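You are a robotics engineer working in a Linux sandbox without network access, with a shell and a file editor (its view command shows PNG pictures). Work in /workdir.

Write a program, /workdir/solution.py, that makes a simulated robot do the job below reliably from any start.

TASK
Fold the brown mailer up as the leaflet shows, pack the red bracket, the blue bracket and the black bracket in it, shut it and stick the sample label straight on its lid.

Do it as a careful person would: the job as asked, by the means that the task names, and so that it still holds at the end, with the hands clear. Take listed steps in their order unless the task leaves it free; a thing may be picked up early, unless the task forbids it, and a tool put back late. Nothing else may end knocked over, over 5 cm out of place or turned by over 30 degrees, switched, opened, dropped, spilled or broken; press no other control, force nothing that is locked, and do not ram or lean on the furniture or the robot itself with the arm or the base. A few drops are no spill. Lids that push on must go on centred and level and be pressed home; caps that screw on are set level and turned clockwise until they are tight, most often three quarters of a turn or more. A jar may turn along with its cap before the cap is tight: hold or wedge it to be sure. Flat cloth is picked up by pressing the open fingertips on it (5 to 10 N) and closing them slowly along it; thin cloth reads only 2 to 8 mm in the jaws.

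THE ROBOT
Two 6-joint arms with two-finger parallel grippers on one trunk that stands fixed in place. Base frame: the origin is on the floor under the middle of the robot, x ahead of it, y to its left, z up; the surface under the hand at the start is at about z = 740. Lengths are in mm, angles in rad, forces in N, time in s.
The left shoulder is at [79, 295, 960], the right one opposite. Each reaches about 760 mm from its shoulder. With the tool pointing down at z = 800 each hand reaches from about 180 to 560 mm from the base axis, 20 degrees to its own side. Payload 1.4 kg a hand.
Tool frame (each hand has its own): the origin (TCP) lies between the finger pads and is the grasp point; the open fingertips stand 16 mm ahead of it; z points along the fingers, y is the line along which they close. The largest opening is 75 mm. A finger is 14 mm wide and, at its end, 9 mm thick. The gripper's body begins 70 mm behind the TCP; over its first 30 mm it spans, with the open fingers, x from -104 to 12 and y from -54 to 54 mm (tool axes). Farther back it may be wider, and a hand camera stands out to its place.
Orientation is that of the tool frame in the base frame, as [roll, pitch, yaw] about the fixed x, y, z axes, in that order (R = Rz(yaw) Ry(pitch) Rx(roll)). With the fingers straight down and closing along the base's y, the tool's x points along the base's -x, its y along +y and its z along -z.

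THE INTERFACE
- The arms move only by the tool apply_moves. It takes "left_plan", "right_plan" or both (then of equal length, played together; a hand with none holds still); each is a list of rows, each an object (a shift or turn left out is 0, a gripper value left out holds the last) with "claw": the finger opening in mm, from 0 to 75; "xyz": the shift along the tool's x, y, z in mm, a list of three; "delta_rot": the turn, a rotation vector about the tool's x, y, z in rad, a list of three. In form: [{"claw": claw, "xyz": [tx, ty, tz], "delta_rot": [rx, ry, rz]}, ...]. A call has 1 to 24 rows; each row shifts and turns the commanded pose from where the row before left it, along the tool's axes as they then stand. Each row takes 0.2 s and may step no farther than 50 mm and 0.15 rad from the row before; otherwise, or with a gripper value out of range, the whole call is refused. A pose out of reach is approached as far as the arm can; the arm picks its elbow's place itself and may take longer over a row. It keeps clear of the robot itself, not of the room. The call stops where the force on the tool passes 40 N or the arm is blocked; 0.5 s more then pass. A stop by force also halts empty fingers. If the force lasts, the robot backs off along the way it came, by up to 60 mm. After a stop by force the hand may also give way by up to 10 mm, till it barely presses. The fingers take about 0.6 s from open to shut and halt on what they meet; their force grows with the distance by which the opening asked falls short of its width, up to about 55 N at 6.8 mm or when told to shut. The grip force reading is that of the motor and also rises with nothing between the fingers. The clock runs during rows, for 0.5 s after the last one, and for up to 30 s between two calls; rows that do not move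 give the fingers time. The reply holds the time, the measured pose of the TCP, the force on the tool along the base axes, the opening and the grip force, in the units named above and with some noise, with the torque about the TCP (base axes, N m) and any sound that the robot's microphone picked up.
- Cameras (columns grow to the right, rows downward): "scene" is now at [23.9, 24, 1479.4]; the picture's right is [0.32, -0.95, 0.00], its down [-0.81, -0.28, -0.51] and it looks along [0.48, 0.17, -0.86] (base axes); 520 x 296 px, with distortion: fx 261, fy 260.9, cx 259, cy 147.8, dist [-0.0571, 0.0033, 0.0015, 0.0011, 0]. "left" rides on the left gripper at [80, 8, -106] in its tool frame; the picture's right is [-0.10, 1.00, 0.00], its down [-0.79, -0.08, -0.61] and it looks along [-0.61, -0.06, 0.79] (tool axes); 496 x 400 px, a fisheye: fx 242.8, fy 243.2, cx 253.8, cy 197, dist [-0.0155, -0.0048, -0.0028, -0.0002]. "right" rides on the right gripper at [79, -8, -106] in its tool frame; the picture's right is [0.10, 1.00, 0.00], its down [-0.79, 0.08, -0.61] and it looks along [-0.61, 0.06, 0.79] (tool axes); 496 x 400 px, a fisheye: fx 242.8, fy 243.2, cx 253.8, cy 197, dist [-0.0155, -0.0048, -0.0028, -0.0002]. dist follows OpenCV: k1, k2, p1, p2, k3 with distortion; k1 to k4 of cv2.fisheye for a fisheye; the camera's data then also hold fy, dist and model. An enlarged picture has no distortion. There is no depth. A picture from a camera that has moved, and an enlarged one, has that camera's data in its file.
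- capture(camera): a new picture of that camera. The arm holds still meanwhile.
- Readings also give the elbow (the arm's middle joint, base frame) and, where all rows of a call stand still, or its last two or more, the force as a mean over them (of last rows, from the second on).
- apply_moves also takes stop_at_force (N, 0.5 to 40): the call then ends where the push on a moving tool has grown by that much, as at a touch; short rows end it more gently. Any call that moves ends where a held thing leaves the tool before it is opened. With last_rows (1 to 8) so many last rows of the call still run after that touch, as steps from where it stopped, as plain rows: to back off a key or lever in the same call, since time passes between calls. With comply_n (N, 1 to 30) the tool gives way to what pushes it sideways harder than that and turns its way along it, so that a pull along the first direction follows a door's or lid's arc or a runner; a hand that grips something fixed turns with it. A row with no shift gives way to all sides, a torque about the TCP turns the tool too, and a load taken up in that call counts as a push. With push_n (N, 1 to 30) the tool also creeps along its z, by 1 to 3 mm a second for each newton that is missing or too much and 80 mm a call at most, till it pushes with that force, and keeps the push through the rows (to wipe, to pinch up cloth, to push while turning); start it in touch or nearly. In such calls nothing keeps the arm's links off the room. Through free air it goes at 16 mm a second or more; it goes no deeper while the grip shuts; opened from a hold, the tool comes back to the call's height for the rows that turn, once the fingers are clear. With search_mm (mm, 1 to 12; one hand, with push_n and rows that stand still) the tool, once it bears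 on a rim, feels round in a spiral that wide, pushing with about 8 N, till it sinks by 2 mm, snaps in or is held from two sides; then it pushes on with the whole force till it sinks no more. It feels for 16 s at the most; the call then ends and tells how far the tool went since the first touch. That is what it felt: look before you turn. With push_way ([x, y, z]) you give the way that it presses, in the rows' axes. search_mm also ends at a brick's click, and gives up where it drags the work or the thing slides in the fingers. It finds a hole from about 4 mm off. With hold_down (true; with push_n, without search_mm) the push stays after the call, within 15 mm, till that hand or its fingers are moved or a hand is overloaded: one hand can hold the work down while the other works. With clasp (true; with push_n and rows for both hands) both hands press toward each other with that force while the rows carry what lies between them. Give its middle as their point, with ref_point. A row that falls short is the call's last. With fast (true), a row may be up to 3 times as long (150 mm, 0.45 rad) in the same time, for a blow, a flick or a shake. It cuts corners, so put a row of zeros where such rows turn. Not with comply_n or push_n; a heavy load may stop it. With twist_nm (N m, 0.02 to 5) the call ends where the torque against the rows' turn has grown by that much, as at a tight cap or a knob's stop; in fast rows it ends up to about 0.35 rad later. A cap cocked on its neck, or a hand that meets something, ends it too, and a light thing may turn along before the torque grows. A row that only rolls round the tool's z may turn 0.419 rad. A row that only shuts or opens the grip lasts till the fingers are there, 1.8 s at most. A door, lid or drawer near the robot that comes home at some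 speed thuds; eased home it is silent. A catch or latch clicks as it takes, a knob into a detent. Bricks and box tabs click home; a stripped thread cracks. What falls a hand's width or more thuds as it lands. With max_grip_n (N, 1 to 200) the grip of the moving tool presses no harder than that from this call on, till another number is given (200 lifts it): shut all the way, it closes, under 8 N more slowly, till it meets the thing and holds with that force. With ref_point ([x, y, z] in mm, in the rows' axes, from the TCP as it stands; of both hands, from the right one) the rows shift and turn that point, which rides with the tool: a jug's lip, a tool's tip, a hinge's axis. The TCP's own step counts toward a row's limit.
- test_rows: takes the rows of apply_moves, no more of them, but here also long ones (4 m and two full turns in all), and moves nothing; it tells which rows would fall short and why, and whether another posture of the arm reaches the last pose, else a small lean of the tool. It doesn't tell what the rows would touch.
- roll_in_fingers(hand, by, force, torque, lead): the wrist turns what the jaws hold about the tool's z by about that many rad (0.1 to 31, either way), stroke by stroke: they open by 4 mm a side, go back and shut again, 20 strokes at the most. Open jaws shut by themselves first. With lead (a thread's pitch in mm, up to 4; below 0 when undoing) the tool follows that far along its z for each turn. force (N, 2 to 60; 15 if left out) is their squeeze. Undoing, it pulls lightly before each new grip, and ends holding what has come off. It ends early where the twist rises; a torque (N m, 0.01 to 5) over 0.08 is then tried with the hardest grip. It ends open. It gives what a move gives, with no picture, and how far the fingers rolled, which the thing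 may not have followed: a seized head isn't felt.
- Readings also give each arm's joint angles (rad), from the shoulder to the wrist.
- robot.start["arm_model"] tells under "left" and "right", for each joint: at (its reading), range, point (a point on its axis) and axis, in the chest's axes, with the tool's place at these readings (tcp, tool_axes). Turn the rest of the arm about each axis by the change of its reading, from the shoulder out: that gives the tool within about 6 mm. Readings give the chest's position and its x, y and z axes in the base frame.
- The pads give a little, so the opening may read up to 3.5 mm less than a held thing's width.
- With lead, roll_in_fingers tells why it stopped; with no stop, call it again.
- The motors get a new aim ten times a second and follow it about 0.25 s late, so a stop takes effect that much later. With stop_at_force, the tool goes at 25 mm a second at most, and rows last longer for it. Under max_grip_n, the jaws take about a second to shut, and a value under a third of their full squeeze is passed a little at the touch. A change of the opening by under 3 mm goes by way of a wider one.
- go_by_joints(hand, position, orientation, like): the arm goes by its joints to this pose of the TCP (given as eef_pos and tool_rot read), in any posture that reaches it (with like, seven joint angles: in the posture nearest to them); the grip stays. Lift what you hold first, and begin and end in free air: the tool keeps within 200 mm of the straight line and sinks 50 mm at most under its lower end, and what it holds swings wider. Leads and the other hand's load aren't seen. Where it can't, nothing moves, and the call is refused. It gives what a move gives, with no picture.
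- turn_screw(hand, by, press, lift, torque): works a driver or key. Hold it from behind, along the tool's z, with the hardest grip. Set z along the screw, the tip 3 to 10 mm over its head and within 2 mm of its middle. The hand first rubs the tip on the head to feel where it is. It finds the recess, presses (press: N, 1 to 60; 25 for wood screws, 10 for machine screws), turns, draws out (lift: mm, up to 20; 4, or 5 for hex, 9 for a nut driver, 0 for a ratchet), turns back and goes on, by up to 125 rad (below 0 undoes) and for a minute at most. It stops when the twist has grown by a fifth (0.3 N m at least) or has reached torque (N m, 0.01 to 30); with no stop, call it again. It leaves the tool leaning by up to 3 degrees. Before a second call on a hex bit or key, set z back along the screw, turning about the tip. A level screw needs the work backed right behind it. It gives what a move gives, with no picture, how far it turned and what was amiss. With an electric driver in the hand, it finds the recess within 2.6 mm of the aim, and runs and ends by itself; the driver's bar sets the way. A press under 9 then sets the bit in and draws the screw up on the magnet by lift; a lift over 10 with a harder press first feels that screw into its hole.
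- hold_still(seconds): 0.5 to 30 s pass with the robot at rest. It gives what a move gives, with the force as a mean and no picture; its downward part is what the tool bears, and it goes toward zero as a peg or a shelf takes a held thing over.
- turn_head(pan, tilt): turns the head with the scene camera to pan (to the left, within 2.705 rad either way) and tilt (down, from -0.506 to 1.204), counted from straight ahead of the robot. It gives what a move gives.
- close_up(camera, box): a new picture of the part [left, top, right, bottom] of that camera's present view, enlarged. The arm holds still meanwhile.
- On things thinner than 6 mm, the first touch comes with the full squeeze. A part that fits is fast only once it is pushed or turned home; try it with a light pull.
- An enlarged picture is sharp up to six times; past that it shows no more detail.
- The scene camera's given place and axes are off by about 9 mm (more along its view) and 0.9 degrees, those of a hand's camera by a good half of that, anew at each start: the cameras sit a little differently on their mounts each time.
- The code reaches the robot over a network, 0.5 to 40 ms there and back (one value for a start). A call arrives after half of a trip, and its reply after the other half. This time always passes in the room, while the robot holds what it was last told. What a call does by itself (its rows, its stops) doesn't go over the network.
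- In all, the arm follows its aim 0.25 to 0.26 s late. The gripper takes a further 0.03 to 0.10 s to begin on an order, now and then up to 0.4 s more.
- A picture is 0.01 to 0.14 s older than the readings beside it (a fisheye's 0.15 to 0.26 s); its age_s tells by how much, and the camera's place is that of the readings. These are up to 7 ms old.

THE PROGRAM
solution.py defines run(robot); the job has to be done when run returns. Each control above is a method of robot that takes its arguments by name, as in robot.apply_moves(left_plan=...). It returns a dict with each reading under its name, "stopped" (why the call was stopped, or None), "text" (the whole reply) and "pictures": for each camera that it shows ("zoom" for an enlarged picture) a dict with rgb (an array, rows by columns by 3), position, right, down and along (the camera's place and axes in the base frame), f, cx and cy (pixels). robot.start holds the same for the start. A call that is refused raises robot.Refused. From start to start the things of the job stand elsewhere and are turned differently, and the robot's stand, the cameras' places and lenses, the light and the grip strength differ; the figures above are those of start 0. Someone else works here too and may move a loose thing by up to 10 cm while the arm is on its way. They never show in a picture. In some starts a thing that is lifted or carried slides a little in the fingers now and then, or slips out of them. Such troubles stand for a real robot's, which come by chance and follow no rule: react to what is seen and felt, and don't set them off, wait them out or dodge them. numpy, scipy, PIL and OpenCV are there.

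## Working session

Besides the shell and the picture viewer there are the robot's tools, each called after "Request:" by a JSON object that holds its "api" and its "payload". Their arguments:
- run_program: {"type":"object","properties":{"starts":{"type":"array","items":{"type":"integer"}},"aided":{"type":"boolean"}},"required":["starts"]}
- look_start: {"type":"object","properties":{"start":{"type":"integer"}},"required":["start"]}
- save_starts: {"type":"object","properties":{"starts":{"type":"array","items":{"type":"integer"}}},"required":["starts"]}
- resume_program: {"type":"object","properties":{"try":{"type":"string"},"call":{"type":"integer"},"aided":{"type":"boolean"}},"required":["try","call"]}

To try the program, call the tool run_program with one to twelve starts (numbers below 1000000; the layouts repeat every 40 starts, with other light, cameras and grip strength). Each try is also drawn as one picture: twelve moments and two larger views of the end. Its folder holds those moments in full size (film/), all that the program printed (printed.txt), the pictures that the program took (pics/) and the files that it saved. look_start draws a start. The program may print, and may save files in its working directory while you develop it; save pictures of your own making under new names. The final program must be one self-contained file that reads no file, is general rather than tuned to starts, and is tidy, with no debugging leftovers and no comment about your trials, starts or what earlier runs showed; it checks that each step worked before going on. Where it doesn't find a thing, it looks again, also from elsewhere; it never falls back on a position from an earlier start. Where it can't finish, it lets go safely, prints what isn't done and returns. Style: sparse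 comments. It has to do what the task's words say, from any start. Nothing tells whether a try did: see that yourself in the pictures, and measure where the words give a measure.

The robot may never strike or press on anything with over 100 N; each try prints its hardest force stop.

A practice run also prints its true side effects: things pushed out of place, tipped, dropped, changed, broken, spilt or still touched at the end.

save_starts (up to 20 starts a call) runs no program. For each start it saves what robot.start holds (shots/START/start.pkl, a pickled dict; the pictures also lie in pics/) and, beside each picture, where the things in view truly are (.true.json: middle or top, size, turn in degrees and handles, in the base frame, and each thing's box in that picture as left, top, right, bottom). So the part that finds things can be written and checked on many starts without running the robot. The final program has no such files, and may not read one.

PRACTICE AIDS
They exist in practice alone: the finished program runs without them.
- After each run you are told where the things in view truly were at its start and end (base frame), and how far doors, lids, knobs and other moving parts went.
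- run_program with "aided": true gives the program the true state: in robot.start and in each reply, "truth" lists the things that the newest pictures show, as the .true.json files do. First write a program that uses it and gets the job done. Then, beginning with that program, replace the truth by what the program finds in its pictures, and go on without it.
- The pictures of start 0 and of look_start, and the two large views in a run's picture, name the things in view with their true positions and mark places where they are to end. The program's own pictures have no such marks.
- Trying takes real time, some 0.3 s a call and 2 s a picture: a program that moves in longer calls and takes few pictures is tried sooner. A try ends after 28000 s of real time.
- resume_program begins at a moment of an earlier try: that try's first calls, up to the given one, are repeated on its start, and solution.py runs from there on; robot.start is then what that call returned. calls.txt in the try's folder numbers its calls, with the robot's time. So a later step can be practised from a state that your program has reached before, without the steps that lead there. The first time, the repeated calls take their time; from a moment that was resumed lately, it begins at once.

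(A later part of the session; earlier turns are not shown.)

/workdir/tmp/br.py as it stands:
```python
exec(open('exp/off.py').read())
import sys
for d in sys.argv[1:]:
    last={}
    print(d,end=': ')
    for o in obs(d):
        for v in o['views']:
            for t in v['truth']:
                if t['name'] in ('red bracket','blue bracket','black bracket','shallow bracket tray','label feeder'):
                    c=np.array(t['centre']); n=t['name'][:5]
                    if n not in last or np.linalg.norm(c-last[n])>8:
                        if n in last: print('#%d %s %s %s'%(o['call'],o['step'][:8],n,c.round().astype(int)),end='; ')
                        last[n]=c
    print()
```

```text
truly, at the start (base frame, mm): brown mailer middle [376.0, 210.0, 741.0], turned -119.0 degrees; red bracket middle [341.0, -170.0, 758.0], turned -79.0 degrees; brown mailer inside top [379.0, 208.0, 743.0], turned -119.0 degrees; blue bracket middle [429.0, -232.0, 758.0], turned -17.0 degrees; black bracket middle [323.0, -75.0, 758.0], turned -169.0 degrees; sample label middle [561.0, -126.0, 815.0], turned -76.0 degrees; brown mailer right outer wall middle [316.0, 103.0, 741.0], turned to -0.0 degrees (shut 90.0, open 0.0); brown mailer right wall top middle [300.0, 75.0, 741.0], turned to 0.0 degrees (shut 90.0, open 0.0); brown mailer right inner wall middle [284.0, 47.0, 741.0], turned to 0.0 degrees (shut 90.0, open 0.0); brown mailer right front ear middle [246.0, 151.0, 741.0], turned to -0.0 degrees (shut 90.0, open 0.0); brown mailer right back ear middle [393.0, 68.0, 741.0], turned to 0.0 degrees (shut 90.0, open 0.0); pallet bracket middle [370.0, -323.0, 762.0], turned -93.0 degrees; brown mailer front wall middle [301.0, 251.0, 741.0], turned to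 0.0 degrees (shut 90.0, open 0.0); brown mailer back wall middle [450.0, 168.0, 741.0], turned to -0.0 degrees (shut 90.0, open 0.0); pallet bracket middle [470.0, -323.0, 762.0], turned -88.0 degrees; brown mailer right lid wing middle [474.0, 36.0, 741.0], turned to 0.0 degrees (shut 90.0, open 0.0)
truly, at the end (base frame, mm): brown mailer middle [407.0, -26.0, 741.0], turned -122.0 degrees; sample label middle [399.0, -53.0, 799.0], turned 58.0 degrees; pallet bracket middle [370.0, -323.0, 762.0], turned -93.0 degrees; pallet bracket middle [370.0, -377.0, 762.0], turned -90.0 degrees; pallet bracket middle [370.0, -431.0, 762.0], turned -87.0 degrees; shallow bracket tray middle [420.0, -377.0, 747.0], turned -90.0 degrees; pallet bracket middle [470.0, -323.0, 762.0], turned -88.0 degrees; pallet bracket middle [470.0, -377.0, 762.0], turned -92.0 degrees; brown mailer right wall top middle [359.0, -103.0, 800.0], turned to 80.2 degrees (shut 90.0, open 0.0); pallet bracket middle [470.0, -431.0, 762.0], turned -89.0 degrees; brown mailer right outer wall middle [357.0, -105.0, 771.0], turned to 89.6 degrees (shut 90.0, open 0.0); brown mailer right inner wall middle [361.0, -99.0, 772.0], turned to 99.0 degrees (shut 90.0, open 0.0); brown mailer right lid wing middle [368.0, -93.0, 776.0], turned to 103.1 degrees (shut 90.0, open 0.0); brown mailer right front ear middle [331.0, -85.0, 771.0], turned to 89.5 degrees (shut 90.0, open 0.0); brown mailer left front ear middle [427.0, 68.0, 771.0], turned to 89.5 degrees (shut 90.0, open 0.0); brown mailer left wall top middle [455.0, 50.0, 800.0], turned to 81.8 degrees (shut 90.0, open 0.0)
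truly, parts that move: brown mailer right outer wall turns from 90 (shut) to 0 (open) degrees: -0 at the start, -0.1 to 91.1 on the way, 89.6 at the end; brown mailer right wall top turns from 90 (shut) to 0 (open) degrees: 0 at the start, -0.3 to 89.9 on the way, 80.2 at the end; brown mailer right inner wall turns from 90 (shut) to 0 (open) degrees: 0 at the start, -1.8 to 108.6 on the way, 99 at the end; brown mailer right front ear turns from 90 (shut) to 0 (open) degrees: -0 at the start, -25.5 to 138.4 on the way, 89.5 at the end; brown mailer right back ear turns from 90 (shut) to 0 (open) degrees: 0 at the start, -30.4 to 143.6 on the way, 89.5 at the end; brown mailer front wall turns from 90 (shut) to 0 (open) degrees: 0 at the start, 0 to 145.6 on the way, 86.8 at the end; brown mailer back wall turns from 90 (shut) to 0 (open) degrees: -0 at the start, -0.5 to 146.2 on the way, 88.9 at the end; brown mailer right lid wing turns from 90 (shut) to 0 (open) degrees: 0 at the start, -21.4 to 172 on the way, 103.1 at the end

start 106: the program ran to its end; ended at 1745 s after 953 calls; force stops 0; side effects: none; picture: runs/137_start106/film.png
truly, at the start (base frame, mm): brown mailer middle [359.0, 222.0, 741.0], turned -115.0 degrees; red bracket middle [339.0, -134.0, 758.0], turned 114.0 degrees; brown mailer inside top [362.0, 221.0, 743.0], turned -115.0 degrees; blue bracket middle [378.0, -9.0, 758.0], turned 172.0 degrees; black bracket middle [341.0, -221.0, 758.0], turned 43.0 degrees; sample label middle [461.0, -158.0, 815.0], turned -73.0 degrees; label feeder middle [502.0, -145.0, 777.0], turned -73.0 degrees; brown mailer right inner wall middle [281.0, 52.0, 741.0], turned to 0.0 degrees (shut 90.0, open 0.0); brown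 mailer right outer wall middle [308.0, 111.0, 741.0], turned to -0.0 degrees (shut 90.0, open 0.0); brown mailer right wall top middle [294.0, 81.0, 741.0], turned to 0.0 degrees (shut 90.0, open 0.0); brown mailer right front ear middle [234.0, 153.0, 741.0], turned to -0.0 degrees (shut 90.0, open 0.0); brown mailer right back ear middle [388.0, 83.0, 741.0], turned to 0.0 degrees (shut 90.0, open 0.0); pallet bracket middle [370.0, -323.0, 762.0], turned -93.0 degrees; brown mailer front wall middle [281.0, 258.0, 741.0], turned to 0.0 degrees (shut 90.0, open 0.0); brown mailer back wall middle [437.0, 187.0, 741.0], turned to -0.0 degrees (shut 90.0, open 0.0); brown mailer right lid wing middle [471.0, 58.0, 741.0], turned to 0.0 degrees (shut 90.0, open 0.0)
truly, at the end (base frame, mm): brown mailer middle [436.0, 43.0, 741.0], turned -76.0 degrees; sample label middle [428.0, 23.0, 798.0], turned -81.0 degrees; pallet bracket middle [370.0, -323.0, 762.0], turned -93.0 degrees; pallet bracket middle [370.0, -377.0, 762.0], turned -90.0 degrees; pallet bracket middle [370.0, -431.0, 762.0], turned -87.0 degrees; shallow bracket tray middle [420.0, -377.0, 747.0], turned -90.0 degrees; pallet bracket middle [470.0, -323.0, 762.0], turned -88.0 degrees; pallet bracket middle [470.0, -377.0, 762.0], turned -92.0 degrees; brown mailer left wall top middle [414.0, 130.0, 800.0], turned to 84.4 degrees (shut 90.0, open 0.0); pallet bracket middle [470.0, -431.0, 762.0], turned -89.0 degrees; brown mailer left front ear middle [382.0, 122.0, 770.0], turned to 89.5 degrees (shut 90.0, open 0.0); brown mailer left outer wall middle [413.0, 133.0, 771.0], turned to 89.5 degrees (shut 90.0, open 0.0); brown mailer left inner wall middle [415.0, 126.0, 772.0], turned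 to 94.9 degrees (shut 90.0, open 0.0); brown mailer left lid wing middle [420.0, 118.0, 776.0], turned to 103.1 degrees (shut 90.0, open 0.0); label feeder middle [492.0, -146.0, 777.0], turned -70.0 degrees; brown mailer lid middle [439.0, 43.0, 797.0], turned to 93.4 degrees (shut 90.0, open 0.0)
truly, parts that move: brown mailer right inner wall turns from 90 (shut) to 0 (open) degrees: 0 at the start, -3.1 to 109.5 on the way, 98.7 at the end; brown mailer right outer wall turns from 90 (shut) to 0 (open) degrees: -0 at the start, -0 to 90.5 on the way, 89.6 at the end; brown mailer right wall top turns from 90 (shut) to 0 (open) degrees: 0 at the start, -0.7 to 102 on the way, 80.5 at the end; brown mailer right front ear turns from 90 (shut) to 0 (open) degrees: -0 at the start, -24.5 to 148.2 on the way, 89.5 at the end; brown mailer right back ear turns from 90 (shut) to 0 (open) degrees: 0 at the start, -31.4 to 151.5 on the way, 89.5 at the end; brown mailer front wall turns from 90 (shut) to 0 (open) degrees: 0 at the start, 0 to 145.2 on the way, 87.1 at the end; brown mailer back wall turns from 90 (shut) to 0 (open) degrees: -0 at the start, -0.1 to 146.2 on the way, 89 at the end; brown mailer right lid wing turns from 90 (shut) to 0 (open) degrees: 0 at the start, -21.4 to 172 on the way, 103.1 at the end

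start 107: the program ran to its end; ended at 1886 s after 1008 calls; force stops 0; side effects: none; picture: runs/137_start107/film.png
truly, at the start (base frame, mm): brown mailer middle [505.0, 308.0, 741.0], turned -86.0 degrees; red bracket middle [400.0, 29.0, 758.0], turned -75.0 degrees; brown mailer inside top [509.0, 308.0, 743.0], turned -86.0 degrees; blue bracket middle [542.0, 23.0, 758.0], turned -50.0 degrees; black bracket middle [413.0, -59.0, 758.0], turned -154.0 degrees; sample label middle [622.0, -44.0, 815.0], turned -88.0 degrees; brown mailer front wall middle [420.0, 302.0, 741.0], turned to 0.0 degrees (shut 90.0, open 0.0); brown mailer right front ear middle [430.0, 187.0, 741.0], turned to -0.0 degrees (shut 90.0, open 0.0); brown mailer left front ear middle [413.0, 416.0, 741.0], turned to -0.0 degrees (shut 90.0, open 0.0); pallet bracket middle [470.0, -331.0, 762.0], turned -87.0 degrees; pallet bracket middle [470.0, -277.0, 762.0], turned -90.0 degrees; brown mailer right outer wall middle [514.0, 186.0, 741.0], turned to -0.0 degrees (shut 90.0, open 0.0); brown mailer left outer wall middle [496.0, 430.0, 741.0], turned to -0.0 degrees (shut 90.0, open 0.0); pallet bracket middle [470.0, -223.0, 762.0], turned -93.0 degrees; brown mailer right wall top middle [517.0, 153.0, 741.0], turned to 0.0 degrees (shut 90.0, open 0.0); brown mailer left wall top middle [494.0, 462.0, 741.0], turned to 0.0 degrees (shut 90.0, open 0.0)
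truly, at the end (base frame, mm): brown mailer middle [423.0, 6.0, 741.0], turned -123.0 degrees; sample label middle [409.0, -10.0, 799.0], turned -124.0 degrees; pallet bracket middle [470.0, -331.0, 762.0], turned -87.0 degrees; pallet bracket middle [470.0, -277.0, 762.0], turned -90.0 degrees; pallet bracket middle [470.0, -223.0, 762.0], turned -93.0 degrees; brown mailer right wall top middle [375.0, -70.0, 800.0], turned to 79.2 degrees (shut 90.0, open 0.0); shallow bracket tray middle [520.0, -277.0, 747.0], turned -90.0 degrees; brown mailer left front ear middle [443.0, 101.0, 772.0], turned to 89.5 degrees (shut 90.0, open 0.0); brown mailer left wall top middle [472.0, 82.0, 800.0], turned to 80.3 degrees (shut 90.0, open 0.0); brown mailer right outer wall middle [373.0, -73.0, 771.0], turned to 89.6 degrees (shut 90.0, open 0.0); brown mailer right inner wall middle [377.0, -67.0, 772.0], turned to 99.9 degrees (shut 90.0, open 0.0); brown mailer right lid wing middle [385.0, -61.0, 776.0], turned to 103.2 degrees (shut 90.0, open 0.0); pallet bracket middle [570.0, -331.0, 762.0], turned -89.0 degrees; brown mailer right front ear middle [345.0, -51.0, 772.0], turned to 89.5 degrees (shut 90.0, open 0.0); pallet bracket middle [570.0, -277.0, 762.0], turned -92.0 degrees; brown mailer left outer wall middle [474.0, 85.0, 771.0], turned to 89.6 degrees (shut 90.0, open 0.0)
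truly, parts that move: brown mailer front wall turns from 90 (shut) to 0 (open) degrees: 0 at the start, 0 to 142.9 on the way, 83.3 at the end; brown mailer right front ear turns from 90 (shut) to 0 (open) degrees: -0 at the start, -13.6 to 139.6 on the way, 89.5 at the end; brown mailer left front ear turns from 90 (shut) to 0 (open) degrees: -0 at the start, -13.6 to 141.6 on the way, 89.5 at the end; brown mailer right outer wall turns from 90 (shut) to 0 (open) degrees: -0 at the start, -0.3 to 90.6 on the way, 89.6 at the end; brown mailer left outer wall turns from 90 (shut) to 0 (open) degrees: -0 at the start, -0 to 90.4 on the way, 89.6 at the end; brown mailer right wall top turns from 90 (shut) to 0 (open) degrees: 0 at the start, -0.1 to 89.7 on the way, 79.2 at the end; brown mailer left wall top turns from 90 (shut) to 0 (open) degrees: 0 at the start, 0 to 96.8 on the way, 80.3 at the end; brown mailer left back ear turns from 90 (shut) to 0 (open) degrees: 0 at the start, -23 to 144.9 on the way, 89.5 at the end

start 110: the program ran to its end; ended at 1896 s after 1011 calls; force stops 0; side effects: none; picture: runs/137_start110/film.png
truly, at the start (base frame, mm): brown mailer middle [429.0, 249.0, 741.0], turned -115.0 degrees; red bracket middle [388.0, -96.0, 758.0], turned -167.0 degrees; brown mailer inside top [432.0, 248.0, 743.0], turned -115.0 degrees; blue bracket middle [404.0, -185.0, 758.0], turned -84.0 degrees; black bracket middle [310.0, -97.0, 758.0], turned 86.0 degrees; sample label middle [497.0, -62.0, 815.0], turned -115.0 degrees; pallet bracket middle [370.0, -431.0, 762.0], turned -87.0 degrees; brown mailer right front ear middle [304.0, 181.0, 741.0], turned to -0.0 degrees (shut 90.0, open 0.0); pallet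 bracket middle [370.0, -377.0, 762.0], turned -90.0 degrees; brown mailer right outer wall middle [377.0, 139.0, 741.0], turned to -0.0 degrees (shut 90.0, open 0.0); brown mailer right wall top middle [363.0, 109.0, 741.0], turned to 0.0 degrees (shut 90.0, open 0.0); brown mailer right inner wall middle [349.0, 81.0, 741.0], turned to 0.0 degrees (shut 90.0, open 0.0); pallet bracket middle [370.0, -323.0, 762.0], turned -93.0 degrees; brown mailer front wall middle [352.0, 286.0, 741.0], turned to 0.0 degrees (shut 90.0, open 0.0); shallow bracket tray middle [420.0, -377.0, 747.0], turned -90.0 degrees; brown mailer right back ear middle [456.0, 110.0, 741.0], turned to 0.0 degrees (shut 90.0, open 0.0)
truly, at the end (base frame, mm): brown mailer middle [390.0, 148.0, 741.0], turned -67.0 degrees; sample label middle [408.0, 135.0, 799.0], turned 112.0 degrees; brown mailer left wall top middle [355.0, 232.0, 800.0], turned to 76.0 degrees (shut 90.0, open 0.0); pallet bracket middle [370.0, -323.0, 762.0], turned -93.0 degrees; pallet bracket middle [370.0, -377.0, 762.0], turned -90.0 degrees; brown mailer left outer wall middle [354.0, 235.0, 771.0], turned to 89.6 degrees (shut 90.0, open 0.0); brown mailer left inner wall middle [357.0, 228.0, 773.0], turned to 103.1 degrees (shut 90.0, open 0.0); brown mailer left lid wing middle [366.0, 222.0, 776.0], turned to 103.1 degrees (shut 90.0, open 0.0); brown mailer left front ear middle [323.0, 218.0, 772.0], turned to 89.5 degrees (shut 90.0, open 0.0); pallet bracket middle [370.0, -431.0, 762.0], turned -87.0 degrees; brown mailer lid middle [395.0, 151.0, 797.0], turned to 96.4 degrees (shut 90.0, open 0.0); shallow bracket tray middle [420.0, -377.0, 747.0], turned -90.0 degrees; pallet bracket middle [470.0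, -323.0, 762.0], turned -88.0 degrees; pallet bracket middle [470.0, -377.0, 762.0], turned -92.0 degrees; pallet bracket middle [470.0, -431.0, 762.0], turned -89.0 degrees; brown mailer back wall middle [444.0, 171.0, 771.0], turned to 86.0 degrees (shut 90.0, open 0.0)
truly, parts that move: brown mailer right front ear turns from 90 (shut) to 0 (open) degrees: -0 at the start, -11.3 to 141.6 on the way, 89.5 at the end; brown mailer right outer wall turns from 90 (shut) to 0 (open) degrees: -0 at the start, -0.3 to 92.2 on the way, 89.6 at the end; brown mailer right wall top turns from 90 (shut) to 0 (open) degrees: 0 at the start, 0 to 86.8 on the way, 78.8 at the end; brown mailer right inner wall turns from 90 (shut) to 0 (open) degrees: 0 at the start, -8.9 to 108.6 on the way, 100.3 at the end; brown mailer front wall turns from 90 (shut) to 0 (open) degrees: 0 at the start, 0 to 140.3 on the way, 83.2 at the end; brown mailer right back ear turns from 90 (shut) to 0 (open) degrees: 0 at the start, -32 to 146.2 on the way, 89.5 at the end; brown mailer left front ear turns from 90 (shut) to 0 (open) degrees: -0 at the start, -11.3 to 142.4 on the way, 89.5 at the end; brown mailer left outer wall turns from 90 (shut) to 0 (open) degrees: -0 at the start, -0 to 90.5 on the way, 89.6 at the end

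start 117: the program ran to its end; ended at 71 s after 50 calls; force stops 0; side effects: none; picture: runs/137_start117/film.png
truly, at the start (base frame, mm): brown mailer middle [501.0, 258.0, 741.0], turned -85.0 degrees; red bracket middle [646.0, 54.0, 758.0], turned -16.0 degrees; brown mailer inside top [505.0, 258.0, 743.0], turned -85.0 degrees; blue bracket middle [483.0, -73.0, 758.0], turned 90.0 degrees; black bracket middle [612.0, -158.0, 758.0], turned 50.0 degrees; sample label middle [735.0, 38.0, 815.0], turned -102.0 degrees; brown mailer front wall middle [416.0, 250.0, 741.0], turned to 0.0 degrees (shut 90.0, open 0.0); brown mailer right front ear middle [428.0, 136.0, 741.0], turned to -0.0 degrees (shut 90.0, open 0.0); brown mailer left front ear middle [406.0, 364.0, 741.0], turned to -0.0 degrees (shut 90.0, open 0.0); brown mailer right outer wall middle [513.0, 136.0, 741.0], turned to -0.0 degrees (shut 90.0, open 0.0); brown mailer left outer wall middle [490.0, 380.0, 741.0], turned to -0.0 degrees (shut 90.0, open 0.0); pallet bracket middle [520.0, -381.0, 762.0], turned -87.0 degrees; brown mailer right wall top middle [516.0, 104.0, 741.0], turned to 0.0 degrees (shut 90.0, open 0.0); brown mailer left wall top middle [486.0, 412.0, 741.0], turned to 0.0 degrees (shut 90.0, open 0.0); pallet bracket middle [520.0, -327.0, 762.0], turned -90.0 degrees; brown mailer right inner wall middle [519.0, 72.0, 741.0], turned to 0.0 degrees (shut 90.0, open 0.0)
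truly, at the end (base frame, mm): brown mailer middle [501.0, 258.0, 741.0], turned -85.0 degrees; red bracket middle [646.0, 54.0, 758.0], turned -16.0 degrees; brown mailer inside top [505.0, 258.0, 743.0], turned -85.0 degrees; blue bracket middle [483.0, -73.0, 758.0], turned 90.0 degrees; black bracket middle [612.0, -158.0, 758.0], turned 50.0 degrees; sample label middle [735.0, 38.0, 815.0], turned -102.0 degrees; brown mailer right front ear middle [428.0, 136.0, 741.0], turned to -0.0 degrees (shut 90.0, open 0.0); brown mailer front wall middle [416.0, 250.0, 741.0], turned to 0.0 degrees (shut 90.0, open 0.0); brown mailer right outer wall middle [513.0, 136.0, 741.0], turned to -0.0 degrees (shut 90.0, open 0.0); brown mailer right wall top middle [516.0, 104.0, 741.0], turned to 0.0 degrees (shut 90.0, open 0.0); brown mailer right inner wall middle [519.0, 72.0, 741.0], turned to 0.0 degrees (shut 90.0, open 0.0); brown mailer left front ear middle [406.0, 364.0, 741.0], turned to -0.0 degrees (shut 90.0, open 0.0); brown mailer right back ear middle [596.0, 152.0, 741.0], turned to 0.0 degrees (shut 90.0, open 0.0); brown mailer back wall middle [586.0, 266.0, 741.0], turned to -0.0 degrees (shut 90.0, open 0.0); brown mailer left outer wall middle [490.0, 380.0, 741.0], turned to -0.0 degrees (shut 90.0, open 0.0); brown mailer left wall top middle [486.0, 412.0, 741.0], turned to 0.0 degrees (shut 90.0, open 0.0)
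truly, parts that move: brown mailer front wall turns from 90 (shut) to 0 (open) degrees: 0 at the start, 0 to 0 on the way, 0 at the end; brown mailer right front ear turns from 90 (shut) to 0 (open) degrees: -0 at the start, -0 to -0 on the way, -0 at the end; brown mailer left front ear turns from 90 (shut) to 0 (open) degrees: -0 at the start, -0 to -0 on the way, -0 at the end; brown mailer right outer wall turns from 90 (shut) to 0 (open) degrees: -0 at the start, -0 to -0 on the way, -0 at the end; brown mailer left outer wall turns from 90 (shut) to 0 (open) degrees: -0 at the start, -0 to -0 on the way, -0 at the end; brown mailer right wall top turns from 90 (shut) to 0 (open) degrees: 0 at the start, 0 to 0 on the way, 0 at the end; brown mailer left wall top turns from 90 (shut) to 0 (open) degrees: 0 at the start, 0 to 0 on the way, 0 at the end; brown mailer right inner wall turns from 90 (shut) to 0 (open) degrees: 0 at the start, 0 to 0 on the way, 0 at the end

start 118: the program ran to its end; ended at 1729 s after 921 calls; force stops 0; side effects: none; picture: runs/137_start118/film.png
truly, at the start (base frame, mm): brown mailer middle [404.0, 88.0, 741.0], turned -58.0 degrees; red bracket middle [316.0, -170.0, 758.0], turned -11.0 degrees; brown mailer inside top [407.0, 90.0, 743.0], turned -58.0 degrees; blue bracket middle [440.0, -279.0, 758.0], turned -141.0 degrees; black bracket middle [407.0, -167.0, 758.0], turned 7.0 degrees; sample label middle [572.0, -117.0, 815.0], turned -94.0 degrees; brown mailer front wall middle [331.0, 43.0, 741.0], turned to 0.0 degrees (shut 90.0, open 0.0); brown mailer left front ear middle [272.0, 141.0, 741.0], turned to -0.0 degrees (shut 90.0, open 0.0); brown mailer left outer wall middle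 [339.0, 192.0, 741.0], turned to -0.0 degrees (shut 90.0, open 0.0); brown mailer left wall top middle [322.0, 220.0, 741.0], turned to 0.0 degrees (shut 90.0, open 0.0); brown mailer left inner wall middle [305.0, 247.0, 741.0], turned to 0.0 degrees (shut 90.0, open 0.0); brown mailer back wall middle [477.0, 133.0, 741.0], turned to -0.0 degrees (shut 90.0, open 0.0); brown mailer left back ear middle [415.0, 230.0, 741.0], turned to 0.0 degrees (shut 90.0, open 0.0); brown mailer right front ear middle [393.0, -54.0, 741.0], turned to -0.0 degrees (shut 90.0, open 0.0); brown mailer right outer wall middle [468.0, -16.0, 741.0], turned to -0.0 degrees (shut 90.0, open 0.0); pallet bracket middle [370.0, -373.0, 762.0], turned -93.0 degrees
truly, at the end (base frame, mm): brown mailer middle [433.0, -74.0, 741.0], turned -123.0 degrees; sample label middle [417.0, -94.0, 799.0], turned -123.0 degrees; pallet bracket middle [370.0, -373.0, 762.0], turned -93.0 degrees; pallet bracket middle [370.0, -427.0, 762.0], turned -90.0 degrees; brown mailer right wall top middle [384.0, -150.0, 800.0], turned to 79.3 degrees (shut 90.0, open 0.0); pallet bracket middle [370.0, -481.0, 762.0], turned -87.0 degrees; pallet bracket middle [470.0, -373.0, 762.0], turned -88.0 degrees; shallow bracket tray middle [420.0, -427.0, 747.0], turned -90.0 degrees; brown mailer right outer wall middle [382.0, -152.0, 771.0], turned to 89.6 degrees (shut 90.0, open 0.0); brown mailer right inner wall middle [386.0, -147.0, 772.0], turned to 99.9 degrees (shut 90.0, open 0.0); brown mailer right lid wing middle [393.0, -140.0, 776.0], turned to 103.2 degrees (shut 90.0, open 0.0); brown mailer right front ear middle [355.0, -131.0, 772.0], turned to 89.5 degrees (shut 90.0, open 0.0); pallet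 bracket middle [470.0, -427.0, 762.0], turned -92.0 degrees; pallet bracket middle [470.0, -481.0, 762.0], turned -89.0 degrees; brown mailer lid middle [435.0, -75.0, 797.0], turned to 93.4 degrees (shut 90.0, open 0.0); brown mailer back wall middle [481.0, -105.0, 771.0], turned to 89.0 degrees (shut 90.0, open 0.0)
truly, parts that move: brown mailer front wall turns from 90 (shut) to 0 (open) degrees: 0 at the start, 0 to 146.8 on the way, 84.1 at the end; brown mailer left front ear turns from 90 (shut) to 0 (open) degrees: -0 at the start, -27.9 to 144.4 on the way, 89.4 at the end; brown mailer left outer wall turns from 90 (shut) to 0 (open) degrees: -0 at the start, -0 to 90.5 on the way, 89.5 at the end; brown mailer left wall top turns from 90 (shut) to 0 (open) degrees: 0 at the start, 0 to 98.8 on the way, 82.6 at the end; brown mailer left inner wall turns from 90 (shut) to 0 (open) degrees: 0 at the start, -7.5 to 110 on the way, 96.6 at the end; brown mailer back wall turns from 90 (shut) to 0 (open) degrees: -0 at the start, -0.1 to 146.6 on the way, 89 at the end; brown mailer left back ear turns from 90 (shut) to 0 (open) degrees: 0 at the start, -24.8 to 146.8 on the way, 89.5 at the end; brown mailer right front ear turns from 90 (shut) to 0 (open) degrees: -0 at the start, -27.9 to 139.3 on the way, 89.5 at the end
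```

```bash
cd /workdir; cat runs/137_start117/log.txt | cut -c1-200; for s in 80 89 100; do python3 lg.py 137:$s | cut -c1-520 | sed -n '1p;/^tuck_ears rig/,$p'; done
```

```text
  [49] right hand out of reach: row 1 (row 1: the arm would meet the other arm; short by 12.0 mm and 0.07 rad)
Traceback (most recent call last):
  File "solution.py", line 3577, in run
    ROBOT[0]=robot; job=Job(robot); job.get_ready(); job.observe()
                                    ~~~~~~~~~~~~~^^
  File "solution.py", line 2657, in get_ready
    sights = self.survey(hands[0])
  File "solution.py", line 2629, in survey
    self.travel(hand, pose, 75)
    ~~~~~~~~~~~^^^^^^^^^^^^^^^^
  File "solution.py", line 2491, in travel
    rig.jump(hand, arm.pose)
    ~~~~~~~~^^^^^^^^^^^^^^^^
  File "solution.py", line 468, in jump
    reply = self.call("go_by_joints", hand=hand, position=order[:3, 3].tolist(),
  File "solution.py", line 3429, in _counted
    r=_call(self,name,**a)
  File "solution.py", line 348, in call
    reply = getattr(self.robot, name)(**args)
Refused: it found no way there; nothing moved

== 137:80 
tuck_ears rig #691 1971s c297; place (460 280 -130) 16 ['-99', '-99'] 22s; #694 rw=-8; #708 lw=0; #717 tuck=75; tuck_ear right room 1; #725 (472 283 -122) d21 front=88 tuck=1 rfe=82; ERR#725 rfe:82/-83; #728 rfe=92; tuck_ear right room -3; #737 rbe=85; #746 (464 282 -129) d16
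raise_flap rig #746 2142s c324; place (400 280 -100) 13 ['-99'] 41s; #760 rfe=94; #782 rt=5; #785 rfe=97; #796 rt=37 ri=16; #799 rfe=100; #810 ro=31 rt=39 ri=-2; #824 ro=37 rt=35 ri=-6
close_side rig #833 2407s c374; place (380 155 -90) -1 [] 21s; roll right room -7; [910] (right hand): arm was blocked(x5); [968] (right hand): force on tool passed its limit at 41 N (readings are from after stop); [970] (right hand): arm was blocked; #986 (390 158 -85) d11 ro=68 rt=55 ri=128 rfe=95; ERR#986 rfe:95/-83 rt:55/80 ri:128/4; #995 (384 163 -89) d12 ro=52 ri=132 rfe=87 rbe=82
close_side rig #995 2717s c402; place (380 155 -90) -1 [] 22s; #999 rt=52 rfe=90; ERR#999 rfe:90/-83 ri:133/3; #1011 (377 155 -89) d5 ro=40 rfe=87; #1014 rt=47 rbe=88; #1023 rt=57 ri=6 rbe=90; roll right room -4; [1054] heard: click, click; #1059 (379 154 -87) d4 ro=90 rt=89 ri=97; #1068 rt=80 ri=100 rfe=90
pack blu #1068 2874s c429; place (440 155 -70) 22 ['-99'] 6s; blue bracket in left off [8. 9.] 0.0; carry left room -6; #1096 lw=4; [1100] left arm can't take that pose from this posture 0.0
pack bla #1111 2969s c442; black bracket in right off [-4. -6.] -2.0; carry right room 2
pack red #1137 3024s c446; red bracket in right off [-9. -6.] -3.0; carry right room 3
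WTT pack red bracket: fingers missed red bracket; withdraw #1144
pack red #1156 3064s c450; no red bracket in right; #1170 rw=-5; #1184 rw=-7
fold_flaps #1184 3122s c454; place (380 105 -80) 1 [] 11s; #1199 rt=83; #1209 lid=0; #1219 back=88 lw=30; #1223 lid=-3 rw=-4; #1234 (378 111 -79) d4 lw=175; #1246 lid=0 tuck=52; #1260 rw=33; #1276 (380 107 -79) d5 lid=-3 lw=107 rw=174; place (400 105 -80) 1 ['2'] 10s; #1283 ri=103 rw=104
shut #1283 3557s c484
== 137:89 
tuck_ears rig #482 1466s c219; place (440 205 -120) 16 ['-7', '-99'] 44s; #516 rfe=81; tuck_ear right room -1; #528 rbe=78; #537 (442 206 -120) d7 rw=-9
raise_flap rig #537 1676s c259; place (420 255 -100) 16 ['-99'] 50s; [567] (right hand): arm was blocked (hand on something outside); #571 ri=1 rbe=82; #574 tuck=3 rbe=78(x2); #587 front=84(x3); #598 rbe=82; #601 rbe=78(x2)
WTT raise right flap: a side flap stays flat; withdraw #611; #623 tuck=-6; #629 tuck=-0
raise_flap rig #629 1937s c304; place stay 15 ['-99'] 9s; #650 tuck=3 ro=3 rt=36 ri=14; #653 rt=39 ri=11; #664 ro=39 rt=21 ri=4
close_side rig #673 2065s c326; place (440 130 -80) 7 [] 108s; #715 rbe=84; #830 (442 125 -78) d7 back=83 lid=3 ro=66 rt=29 rfe=86; #838 (444 136 -81) d14 ro=51
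close_side rig #838 2430s c369; place stay 10 [] 1s; #849 rbe=87; [892] heard: click, click; #897 ro=90 rt=101 ri=79; ERR#897 rt:101/83 ri:79/96; #905 (443 133 -81) d4 rt=80 ri=100 rfe=90 rbe=90
pack blu #905 2544s c378; place (420 5 -90) 16 ['4'] 10s
WTT pack blue bracket: blue bracket has slipped out of fingers; withdraw #931
pack blu #944 2615s c394; no blue bracket in scene; no blue bracket in scene; place stay 20 ['2'] 14s; no blue bracket in right; no blue bracket in scene; no blue bracket in scene; no blue bracket in right; no blue bracket in left; no blue bracket in right; no blue bracket in left; in carry
WTT pack blue bracket: blue bracket isn't to be seen; withdraw #965
pack blu #972 2679s c410
== 137:100 
tuck_ears rig #803 2126s c282; place (380 230 -100) 13 ['2', '-0'] 48s; tuck_ear right room -5; #837 rfe=74; tuck_ear right room -2; #849 rbe=78
raise_flap rig #858 2310s c311; place (500 180 -120) 13 ['-99'] 18s; #862 (378 249 -108) d28 lid=-0 rfe=79; #867 rfe=75 rbe=81; #881 rbe=78; #900 lid=3 rt=36 ri=16; #904 rt=40 ri=13; #915 ro=31 ri=-4; #929 ro=38 rt=26 ri=1
close_side rig #938 2515s c345; place (380 230 -90) 7 [] 31s; #941 tuck=0; #965 rt=29 rbe=81; [1005] heard: click, click; #1010 tuck=3 ro=90 rt=82 ri=103 rfe=79; ERR#1010 rfe:79/90 rbe:81/90; #1019 ri=100 rfe=90 rbe=90
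pack blu #1019 2686s c367; place (360 55 -90) 18 ['-99'] 9s; carry right room 1
WTT pack blue bracket: fingers missed blue bracket; withdraw #1044
pack blu #1056 2755s c381
```

```bash
cd /workdir && python3 lg.py 137:91 | cut -c1-480 | sed -n '1p;/^tuck_ears rig/,$p'; for s in 80 89 100; do python3 tmp/br.py 137_start$s; done; cat src/h_find.py
```

```text
== 137:91 
tuck_ears rig #1026 2647s c373; place (400 180 -110) 17 ['-99', '-99'] 33s; #1061 lw=0 rfe=81; tuck_ear right room -1; #1073 rbe=81
raise_flap rig #1081 2819s c408; place (380 180 -90) 16 ['-3'] 39s; #1096 ri=-3; #1117 ri=-0; #1120 rt=-1; [1126] (right hand): arm was blocked (hand on something outside); #1130 ri=4(x2); #1145 ro=3 rt=24 ri=26; #1160 ro=38 rt=11 ri=12
close_side rig #1169 3147s c470; place (460 155 -100) 6 [] 15s; #1173 lid=-0 lw=3; #1195 (455 150 -100) d4 rbe=85; #1308 ro=73 rfe=85; #1316 (458 168 -100) d19 ro=51 rfe=82 rbe=88
close_side rig #1316 3557s c498
137_start80: #594 close_si blue  [ 358 -139  758]; #1023 close_si blue  [ 388 -214  758]; #1096 pack blue  [422 192 810]; #1107 pack blue  [431 184 761]; #1115 pack shall [ 472 -349  747]; #1123 pack black [451 148 826]; #1133 pack black [452 151 761]; #1152 pack red b [ 692 -103  758]; #1170 pack red b [468 114 800]; #1180 pack red b [480 120 761]; #1199 fold_fla red b [409  70 761]; #1199 fold_fla blue  [371 142 761]; #1199 fold_fla black [387 105 761]; #1283 fold_fla red b [430  66 761]; #1283 fold_fla blue  [391 138 761]; #1283 fold_fla black [407 101 761]; 
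137_start89: #689 close_si red b [ 510 -163  758]; #939 pack blue  [  90 -481   18]; 
137_start100: #456 close_si red b [ 354 -184  758]; #475 close_si black [ 353 -120  758]; #1052 pack blue  [ 239 -139  758]; 


# ---------------------------------------------------------------- finding the loose things and the clutter

FEEDER_TOP = TABLE + 75
BRACKETS = ("red", "blue", "black")
FEEDER = (-60, 60), (-18, 102), (-75, 2)


class Plan:
    """A view as it falls on a level plane."""

    def __init__(self, view, z, cell, xs=(150, 900), ys=(-600, 750)):
        self.view, self.z, self.cell = view, z, cell
        self.grid = plan_grid(z, cell, xs, ys)
        self.uv = view.px(self.grid)

    def of(self, mask):
        return np.nan_to_num(sample(mask.astype(np.float32), self.uv)) > 0.5

    def disc(self, size):
        return cv2.getStructuringElement(cv2.MORPH_ELLIPSE, (int(size / self.cell) | 1,) * 2)

    def blobs(self, mask, close=0, trim=0):
        """The points of each patch of a mask, with gaps closed and thin parts trimmed."""
        mask = cv2.morphologyEx(mask.astype(np.uint8), cv2.MORPH_CLOSE, self.disc(close))
        count, parts = cv2.connectedComponents(cv2.morphologyEx(mask, cv2.MORPH_OPEN, self.disc(trim)))
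        return [self.grid[parts == k] for k in range(1, count)]

    def area(self, points):
        return len(points) * self.cell ** 2

    def shadow(self, solids):
        """The cells that convex solids hide from the camera."""
        eye, mask = self.view.cam[:3, 3], np.zeros(self.grid.shape[:2], np.uint8)
        for corners in solids:
            cast = eye + (corners - eye) * ((eye[2] - self.z) / np.maximum(eye[2] - corners[:, 2:], 20))
            cells = (cast - self.grid[0, 0])[:, 1::-1] / self.cell
            cv2.fillConvexPoly(mask, cv2.convexHull(np.rint(cells * 8).astype(np.int32)), 1, shift=3)
        return mask > 0


def around(point, half):
    return [(p - half, p + half) for p in point[:2]]


def find_bench(view):
    """The bench's edges, and what stands along its back and to the right."""
    bench, plan = Bench(), Plan(view, TABLE, 4)
    green = plan.of((view.green > 0.55) & (view.green < 1.6) & (view.light > 0.55))
    xs, ys = plan.grid[:, 0, 0], plan.grid[0, :, 1]
    bench.front = xs[np.argmax(green[:, np.abs(ys - 150) < 300].mean(1) > 0.3)] + 4
    left = ys[np.flatnonzero(green[(xs > bench.front) & (xs < bench.front + 450)].mean(0) > 0.25)[-1]]
    here, tall = np.eye(4), (600, 1600)
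    bench.put("left wall", here, (-500, 1500), (left, 1500), tall)
    bench.put("back wall", here, (bench.front + 640, 1500), (-1500, 1500), tall)
    band = (plan.grid[..., 0] > bench.front + 420) & (plan.grid[..., 0] < bench.front + 620) & (plan.grid[..., 1] < left)
    for k, foot in enumerate(plan.blobs(plan.of(view.white) & band, 130, 30)):
        if plan.area(foot) > 9000:
            x = foot[:, 0].min()
            y = foot[foot[:, 0] < x + 60, 1]
            bench.put("leaflet %d" % k, here, (x - 2, 1500), (y.min() - 10, y.max() + 5), (600, TABLE + 310))
    trays = [b for b in plan.blobs(plan.of(view.bluish), 0, 0) if plan.area(b) > 9000]
    if trays:
        (x0, y0, _), (x1, y1, _) = trays[0].min(0), trays[0].max(0)
        bench.put("tray", here, (x0 - 5, x1), (y0, y1 + 6), (600, TABLE + 42))
        bench.put("fixtures", here, (bench.front, x1 + 60), (-1500, y0 - 15), (600, TABLE + 70))
    return bench


def find_label(view, z=FEEDER_TOP, near=None):
    """Poses of the label-sized white patches at that height, their y along their length and away from the robot."""
    plan = Plan(view, z, 2.5) if near is None else Plan(view, z, 0.7, *around(near, 130))
    found = []
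    for blob in (b for least in (0, 1.45) for b in plan.blobs(plan.of(view.white & (view.light > least)), 14, 22)):
        (x, y), sides, angle = cv2.minAreaRect(blob[:, :2].astype(np.float32))
        misfit = np.abs(np.sort(sides) - (60, 80)).max()
        if misfit < 12 and plan.area(blob) > 0.75 * np.prod(sides):
            yaw = wrap(rad(angle + 90 * (sides[0] > sides[1])) + np.pi / 2, np.pi) - np.pi / 2
            found.append((misfit, flat(x, y, yaw, z)))
    return [pose for _, pose in sorted(found, key=lambda f: f[0])]


def on_feeder(view, label):
    """The label's pose with its y toward the feeder, or None if it lies on none."""
    for pose in (label, label @ flat(0, 0, np.pi, 0)):
        top = sample(view.green, view.px(at(pose, cuboid((-42, -21, 0, 21, 42), (56, 70, 84), [0]))))
        light = sample(view.light, view.px(at(pose, cuboid((-42, 0, 42), (56, 84), [0]))))
        if np.nanmedian(top) < 0.5 and np.nanmedian(light) < 0.85:
            return pose
    return None


def axis_pose(points):
    middle = points.mean(0)
    along = np.linalg.eigh(np.cov(points[:, :2].T))[1][:, 1]
    return flat(*middle[:2], np.arctan2(along[1], along[0]) - np.pi / 2)


def hue(view, colour):
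    return {"red": (view.red > 0.9) & (view.blue > -0.25), "blue": view.bluish, "black": view.black}[colour]


def find_bracket(view, colour, hidden, near=None):
    """A bracket's rough pose, or None. What is seen against the hidden solids doesn't count."""
    z = TABLE + 18
    plan = Plan(view, z, 2) if near is None else Plan(view, z, 1.5, *around(near, 170))
    ground = ((view.green > 0.5) | (view.card > 0.6)) & (view.light > 0.2)
    ring = tipped(Z, np.arange(0, 360, 15))[:, 0] * (34, 54, 0)
    blobs = [b for b in plan.blobs(plan.of(hue(view, colour)) & ~plan.shadow(hidden), 9, 7)
             if 500 < plan.area(b) < 5600 and np.ptp(b, axis=0).max() < 130
             and np.nan_to_num(sample(ground * 1.0, view.px(at(shifted(axis_pose(b), Z * (z - TABLE)), ring)))).mean() > 0.4]
    if not blobs:
        return None
    blob = max(blobs, key=len) if near is None else min(blobs, key=lambda b: np.linalg.norm(b.mean(0) - near) / len(b))
    return axis_pose(blob)


def drawn(view, solids):
    mask = np.zeros(view.light.shape, np.uint8)
    for corners in solids:
        corners = corners[at(inv(view.cam), corners)[:, 2] > 10]
        if len(corners) > 2:
            cv2.fillConvexPoly(mask, cv2.convexHull(np.clip(view.px(corners), -3000, 3000).astype(np.int32)), 1)
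    return mask


def fit_bracket(view, colour, starts, hidden, screens):
    """Matches a bracket's silhouette from each of the starts: a pose, and whether it lies on its side.
    The first is favoured. Gives the best of them, and the share of it that is seen."""
    corner = np.clip(view.px(starts[-1][0][:3, 3] + Z * 18), -999, 999).astype(int) - 130
    own = hue(view, colour) & (drawn(view, hidden + view.robot) == 0)
    ground = (((view.green > 0.5) & ~view.bluish) | ((view.card > 0.6) & (view.red < 0.8))) & (view.light > 0.3)
    vote = np.where(own, 0.9, (-0.1 - ground) * (drawn(view, view.robot + screens) == 0) - 0.01)
    vote = cv2.warpAffine(np.float32(vote), np.c_[np.eye(2), -corner], (260, 260))

    def votes(poses, shape):
        for solids in np.int32(8 * np.clip(view.px(spread(poses[:, None], shape)) - corner, -999, 999)):
            mask = np.zeros(vote.shape, np.uint8)
            for solid in solids:
                cv2.fillConvexPoly(mask, cv2.convexHull(solid), 1, shift=3)
            yield cv2.sumElems(vote * mask)[0], cv2.countNonZero(mask)

    fits, grid = [], options(*[range(-2, 3)] * 3)
    for pose, lies in starts:
        for x, y, yaw in np.multiply.outer((6, 2.5, 1), grid):
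            poses = pose @ stack(tipped(Z, yaw * 2), xyz(x, y * 1.5, 0))
            gain, area = vec(*votes(poses, BRACKET[lies])).T
            k = np.argmax(gain - 0.002 * np.abs(gain).max() * np.linalg.norm([x, y, yaw], axis=0))
            pose = poses[k]
        fits.append((gain[k] * (0.95 - 0.07 * lies if fits else 1), pose, lies, gain[k] / max(area[k], 1)))
    return max(fits, key=lambda fit: fit[0])[1:]
```

```bash
cd /workdir; grep -n "def travel" -A32 src/n_job.py; grep -n "def survey" -A45 src/n_job.py; grep -n "def jump" -A25 src/b_rig.py; grep -n "def back_off" -A40 src/n_job.py
```

```text
120:    def travel(self, hand, pose, claw, but=(), high=False):
121-        rig, arm = self.rig, self.rig[hand]
122-        if arm.astray:
123-            rig.jump(hand, arm.pose)
124-        poses, room = route(arm, self.bench, pose, claw, self.box.cloud(), posture(rig[other(hand)]), but, high)
125-        if room < -16:
126-            raise Cramped("the %s hand has no free way" % hand)
127-        rig.go(hand, list(zip(poses, [arm.claw] * min(2, len(poses) - 1) + [claw] * len(poses))), 45, 0.14)
128-        rig.settle(hand)
129-
130-    def park(self, *hands):
131-        for hand in hands[:-1]:
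132-            with suppress(Cramped):
133-                self.park(hand)
134-        for hand in hands[::-1]:
135-            arm = self.rig[hand]
136-            if gap(arm.aim, home_pose(arm))[0] > 5:
137-                self.travel(hand, home_pose(arm), arm.claw)
138-
139-    def choose(self, choices, mate=None, near=None):
140-        for ways in choices:
141-            ways.choose(self.rig, self.bench, posture(self.rig[other(ways.hand)]) if mate is None else mate, near)
142-        return max(choices, key=lambda ways: ways.score)
143-
144-    def postures(self, ways):
145-        return postures(self.rig[ways.hand], ways.choose(self.rig, self.bench).legs)
146-
147-    @contextmanager
148-    def as_if(self, held):
149-        """For the time that a hand holds the mailer in another shape than it rests in."""
150-        box, self.box = self.box, held
151-        try:
152-            yield box
256:    def survey(self, hand, count=9):
257-        """Sights of the flat blank from a hand's camera in many postures. Also notes where it sees its fingertips."""
258-        rig, eye, sights, lights = self.rig, self.rig.eyes[hand], [], []
259-        for pose in survey_poses(rig[hand], eye, self.bench, self.box.pose, count):
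260-            try:
261-                self.travel(hand, pose, 75)
262-            except Failed:
263-                continue
264-            rig.wait(0.6)
265-            view = rig.look(hand)
266-            sight = sight_blank(view, self.box.pose)
267-            if sight:
268-                sights.append(dict(sight, pic=view.raw, camera=hand, q=rig[hand].q.copy()))
269-            lights.append(view.light)
270-        self.park(hand)
271-        if lights:
272-            light = np.percentile(lights, 70, axis=0).astype(np.float32)
273-            eye.tips = [find_tip(eye.pic, light, project(eye.pic, eye.nominal, tip)) for tip in TIPS]
274-        return sights
275-
276-    def get_ready(self):
277-        """Finds everything, and learns how the arms and cameras truly sit by looking at the flat blank."""
278-        rig = self.rig
279-        rig.call("turn_head", pan=0.1, tilt=1.035)
280-        for hand in HANDS:
281-            rig.jump(hand, home_pose(rig[hand]))
282-        view = rig.look("scene")
283-        rig.eyes["scene"].pic = {k: v for k, v in view.raw.items() if k != "rgb"}
284-        self.bench, placings, hands = find_bench(view), [], list(HANDS)
285-        self.spot_label()
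286-        for _ in range(5):
287-            self.box = Box(find_blank(rig.look("scene"))[0])
288-            before = sight_from_head(rig, self.box.pose)
289-            sights = self.survey(hands[0])
290-            after = sight_from_head(rig, self.box.pose)
291-            if before and after and len(sights) > 4 and gap(before[0]["cam"], after[0]["cam"])[0] < 12:
292-                if placings and distances(self.box.pose, placings[-1][0]) < 12:
293-                    placings[-1][1].extend(sights)
294-                else:
295-                    placings.append((self.box.pose, before + sights))
296-                hands.pop(0)
297-            if not hands:
298-                break
299-        else:
300-            raise Failed("the flat mailer isn't to be seen well")
301-        self.box = Box(adjust(rig, placings)[0][-1])
156:    def jump(self, hand, pose):
157-        arm = self[hand]
158-        q = arm.solve(pose)
159-        order = arm.fk(q)
160-        reply = self.call("go_by_joints", hand=hand, position=order[:3, 3].tolist(),
161-                          orientation=Rotation.from_matrix(order[:3, :3]).as_euler("xyz").tolist(),
162-                          like=np.insert(q, 2, 0).tolist())
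163-        arm.command, arm.astray, arm.bias = order, 0.0, np.zeros(6)
164-        self.heed(reply)
165-        arm.forget()
166-
167-    def grip(self, hand, claw, rest=1):
168-        self.play([{hand: (self[hand].command, claw)}] * (1 + rest))
169-
170-    def look(self, camera, box=None):
171-        if box is None:
172-            pic = self.call("capture", camera=camera)["pictures"][camera]
173-        else:
174-            pic = self.call("close_up", camera=camera, box=[int(b) for b in box])["pictures"]["zoom"]
175-        eye = self.eyes[camera]
176-        base = camera_pose(pic) if camera == "scene" else self[camera].pose @ eye.nominal
177-        view = View(eye.corrected(pic), base @ nudge(eye.error), eye.tone)
178-        view.raw, view.camera = pic, camera
179-        return view
203:    def back_off(self, hand, claw):
204-        rig, arm = self.rig, self.rig[hand]
205-        arm.contact = TIP
206-        if gap(arm.aim, home_pose(arm))[0] > 5:
207-            if arm.astray:
208-                rig.jump(hand, arm.pose)
209-            rig.go(hand, arm.pose, 15, rest=0)
210-            rig.grip(hand, max(arm.claw or arm.width + 12, claw))
211-            for _ in range(2):
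212-                rig.go(hand, backed(arm.aim, 25), 12, rest=0)
213-
214-    def withdraw(self):
215-        """Lets go of everything and takes both hands away; wide open, if the mailer comes along."""
216-        for claw in (24, 75):
217-            for hand in HANDS:
218-                with suppress(*self.troubles):
219-                    self.back_off(hand, claw)
220-            with suppress(Lost):
221-                self.observe()
222-                break
223-        for hand, arm in self.rig.arms.items():
224-            try:
225-                self.park(hand)
226-            except self.troubles:
227-                with suppress(*self.troubles):
228-                    self.rig.jump(hand, home_pose(arm))
229-
230-    def seek(self, what, spot):
231-        """Spots a thing with the hands out of the way; failing that, from the hands over the bench."""
232-        self.park(*HANDS)
233-        if spot():
234-            return
235-        for y, hand in product((300, 120), HANDS[::-1]):
236-            with suppress(Cramped):
237-                self.travel(hand, frame(attitude(180, 0, 22), (410, self.rig[hand].side * y, 1000)), 75)
238-            seen = spot(wide=hand)
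239-            self.park(hand)
240-            if seen:
241-                return
242-        raise Failed("the %s isn't to be seen" % what)
243-
```

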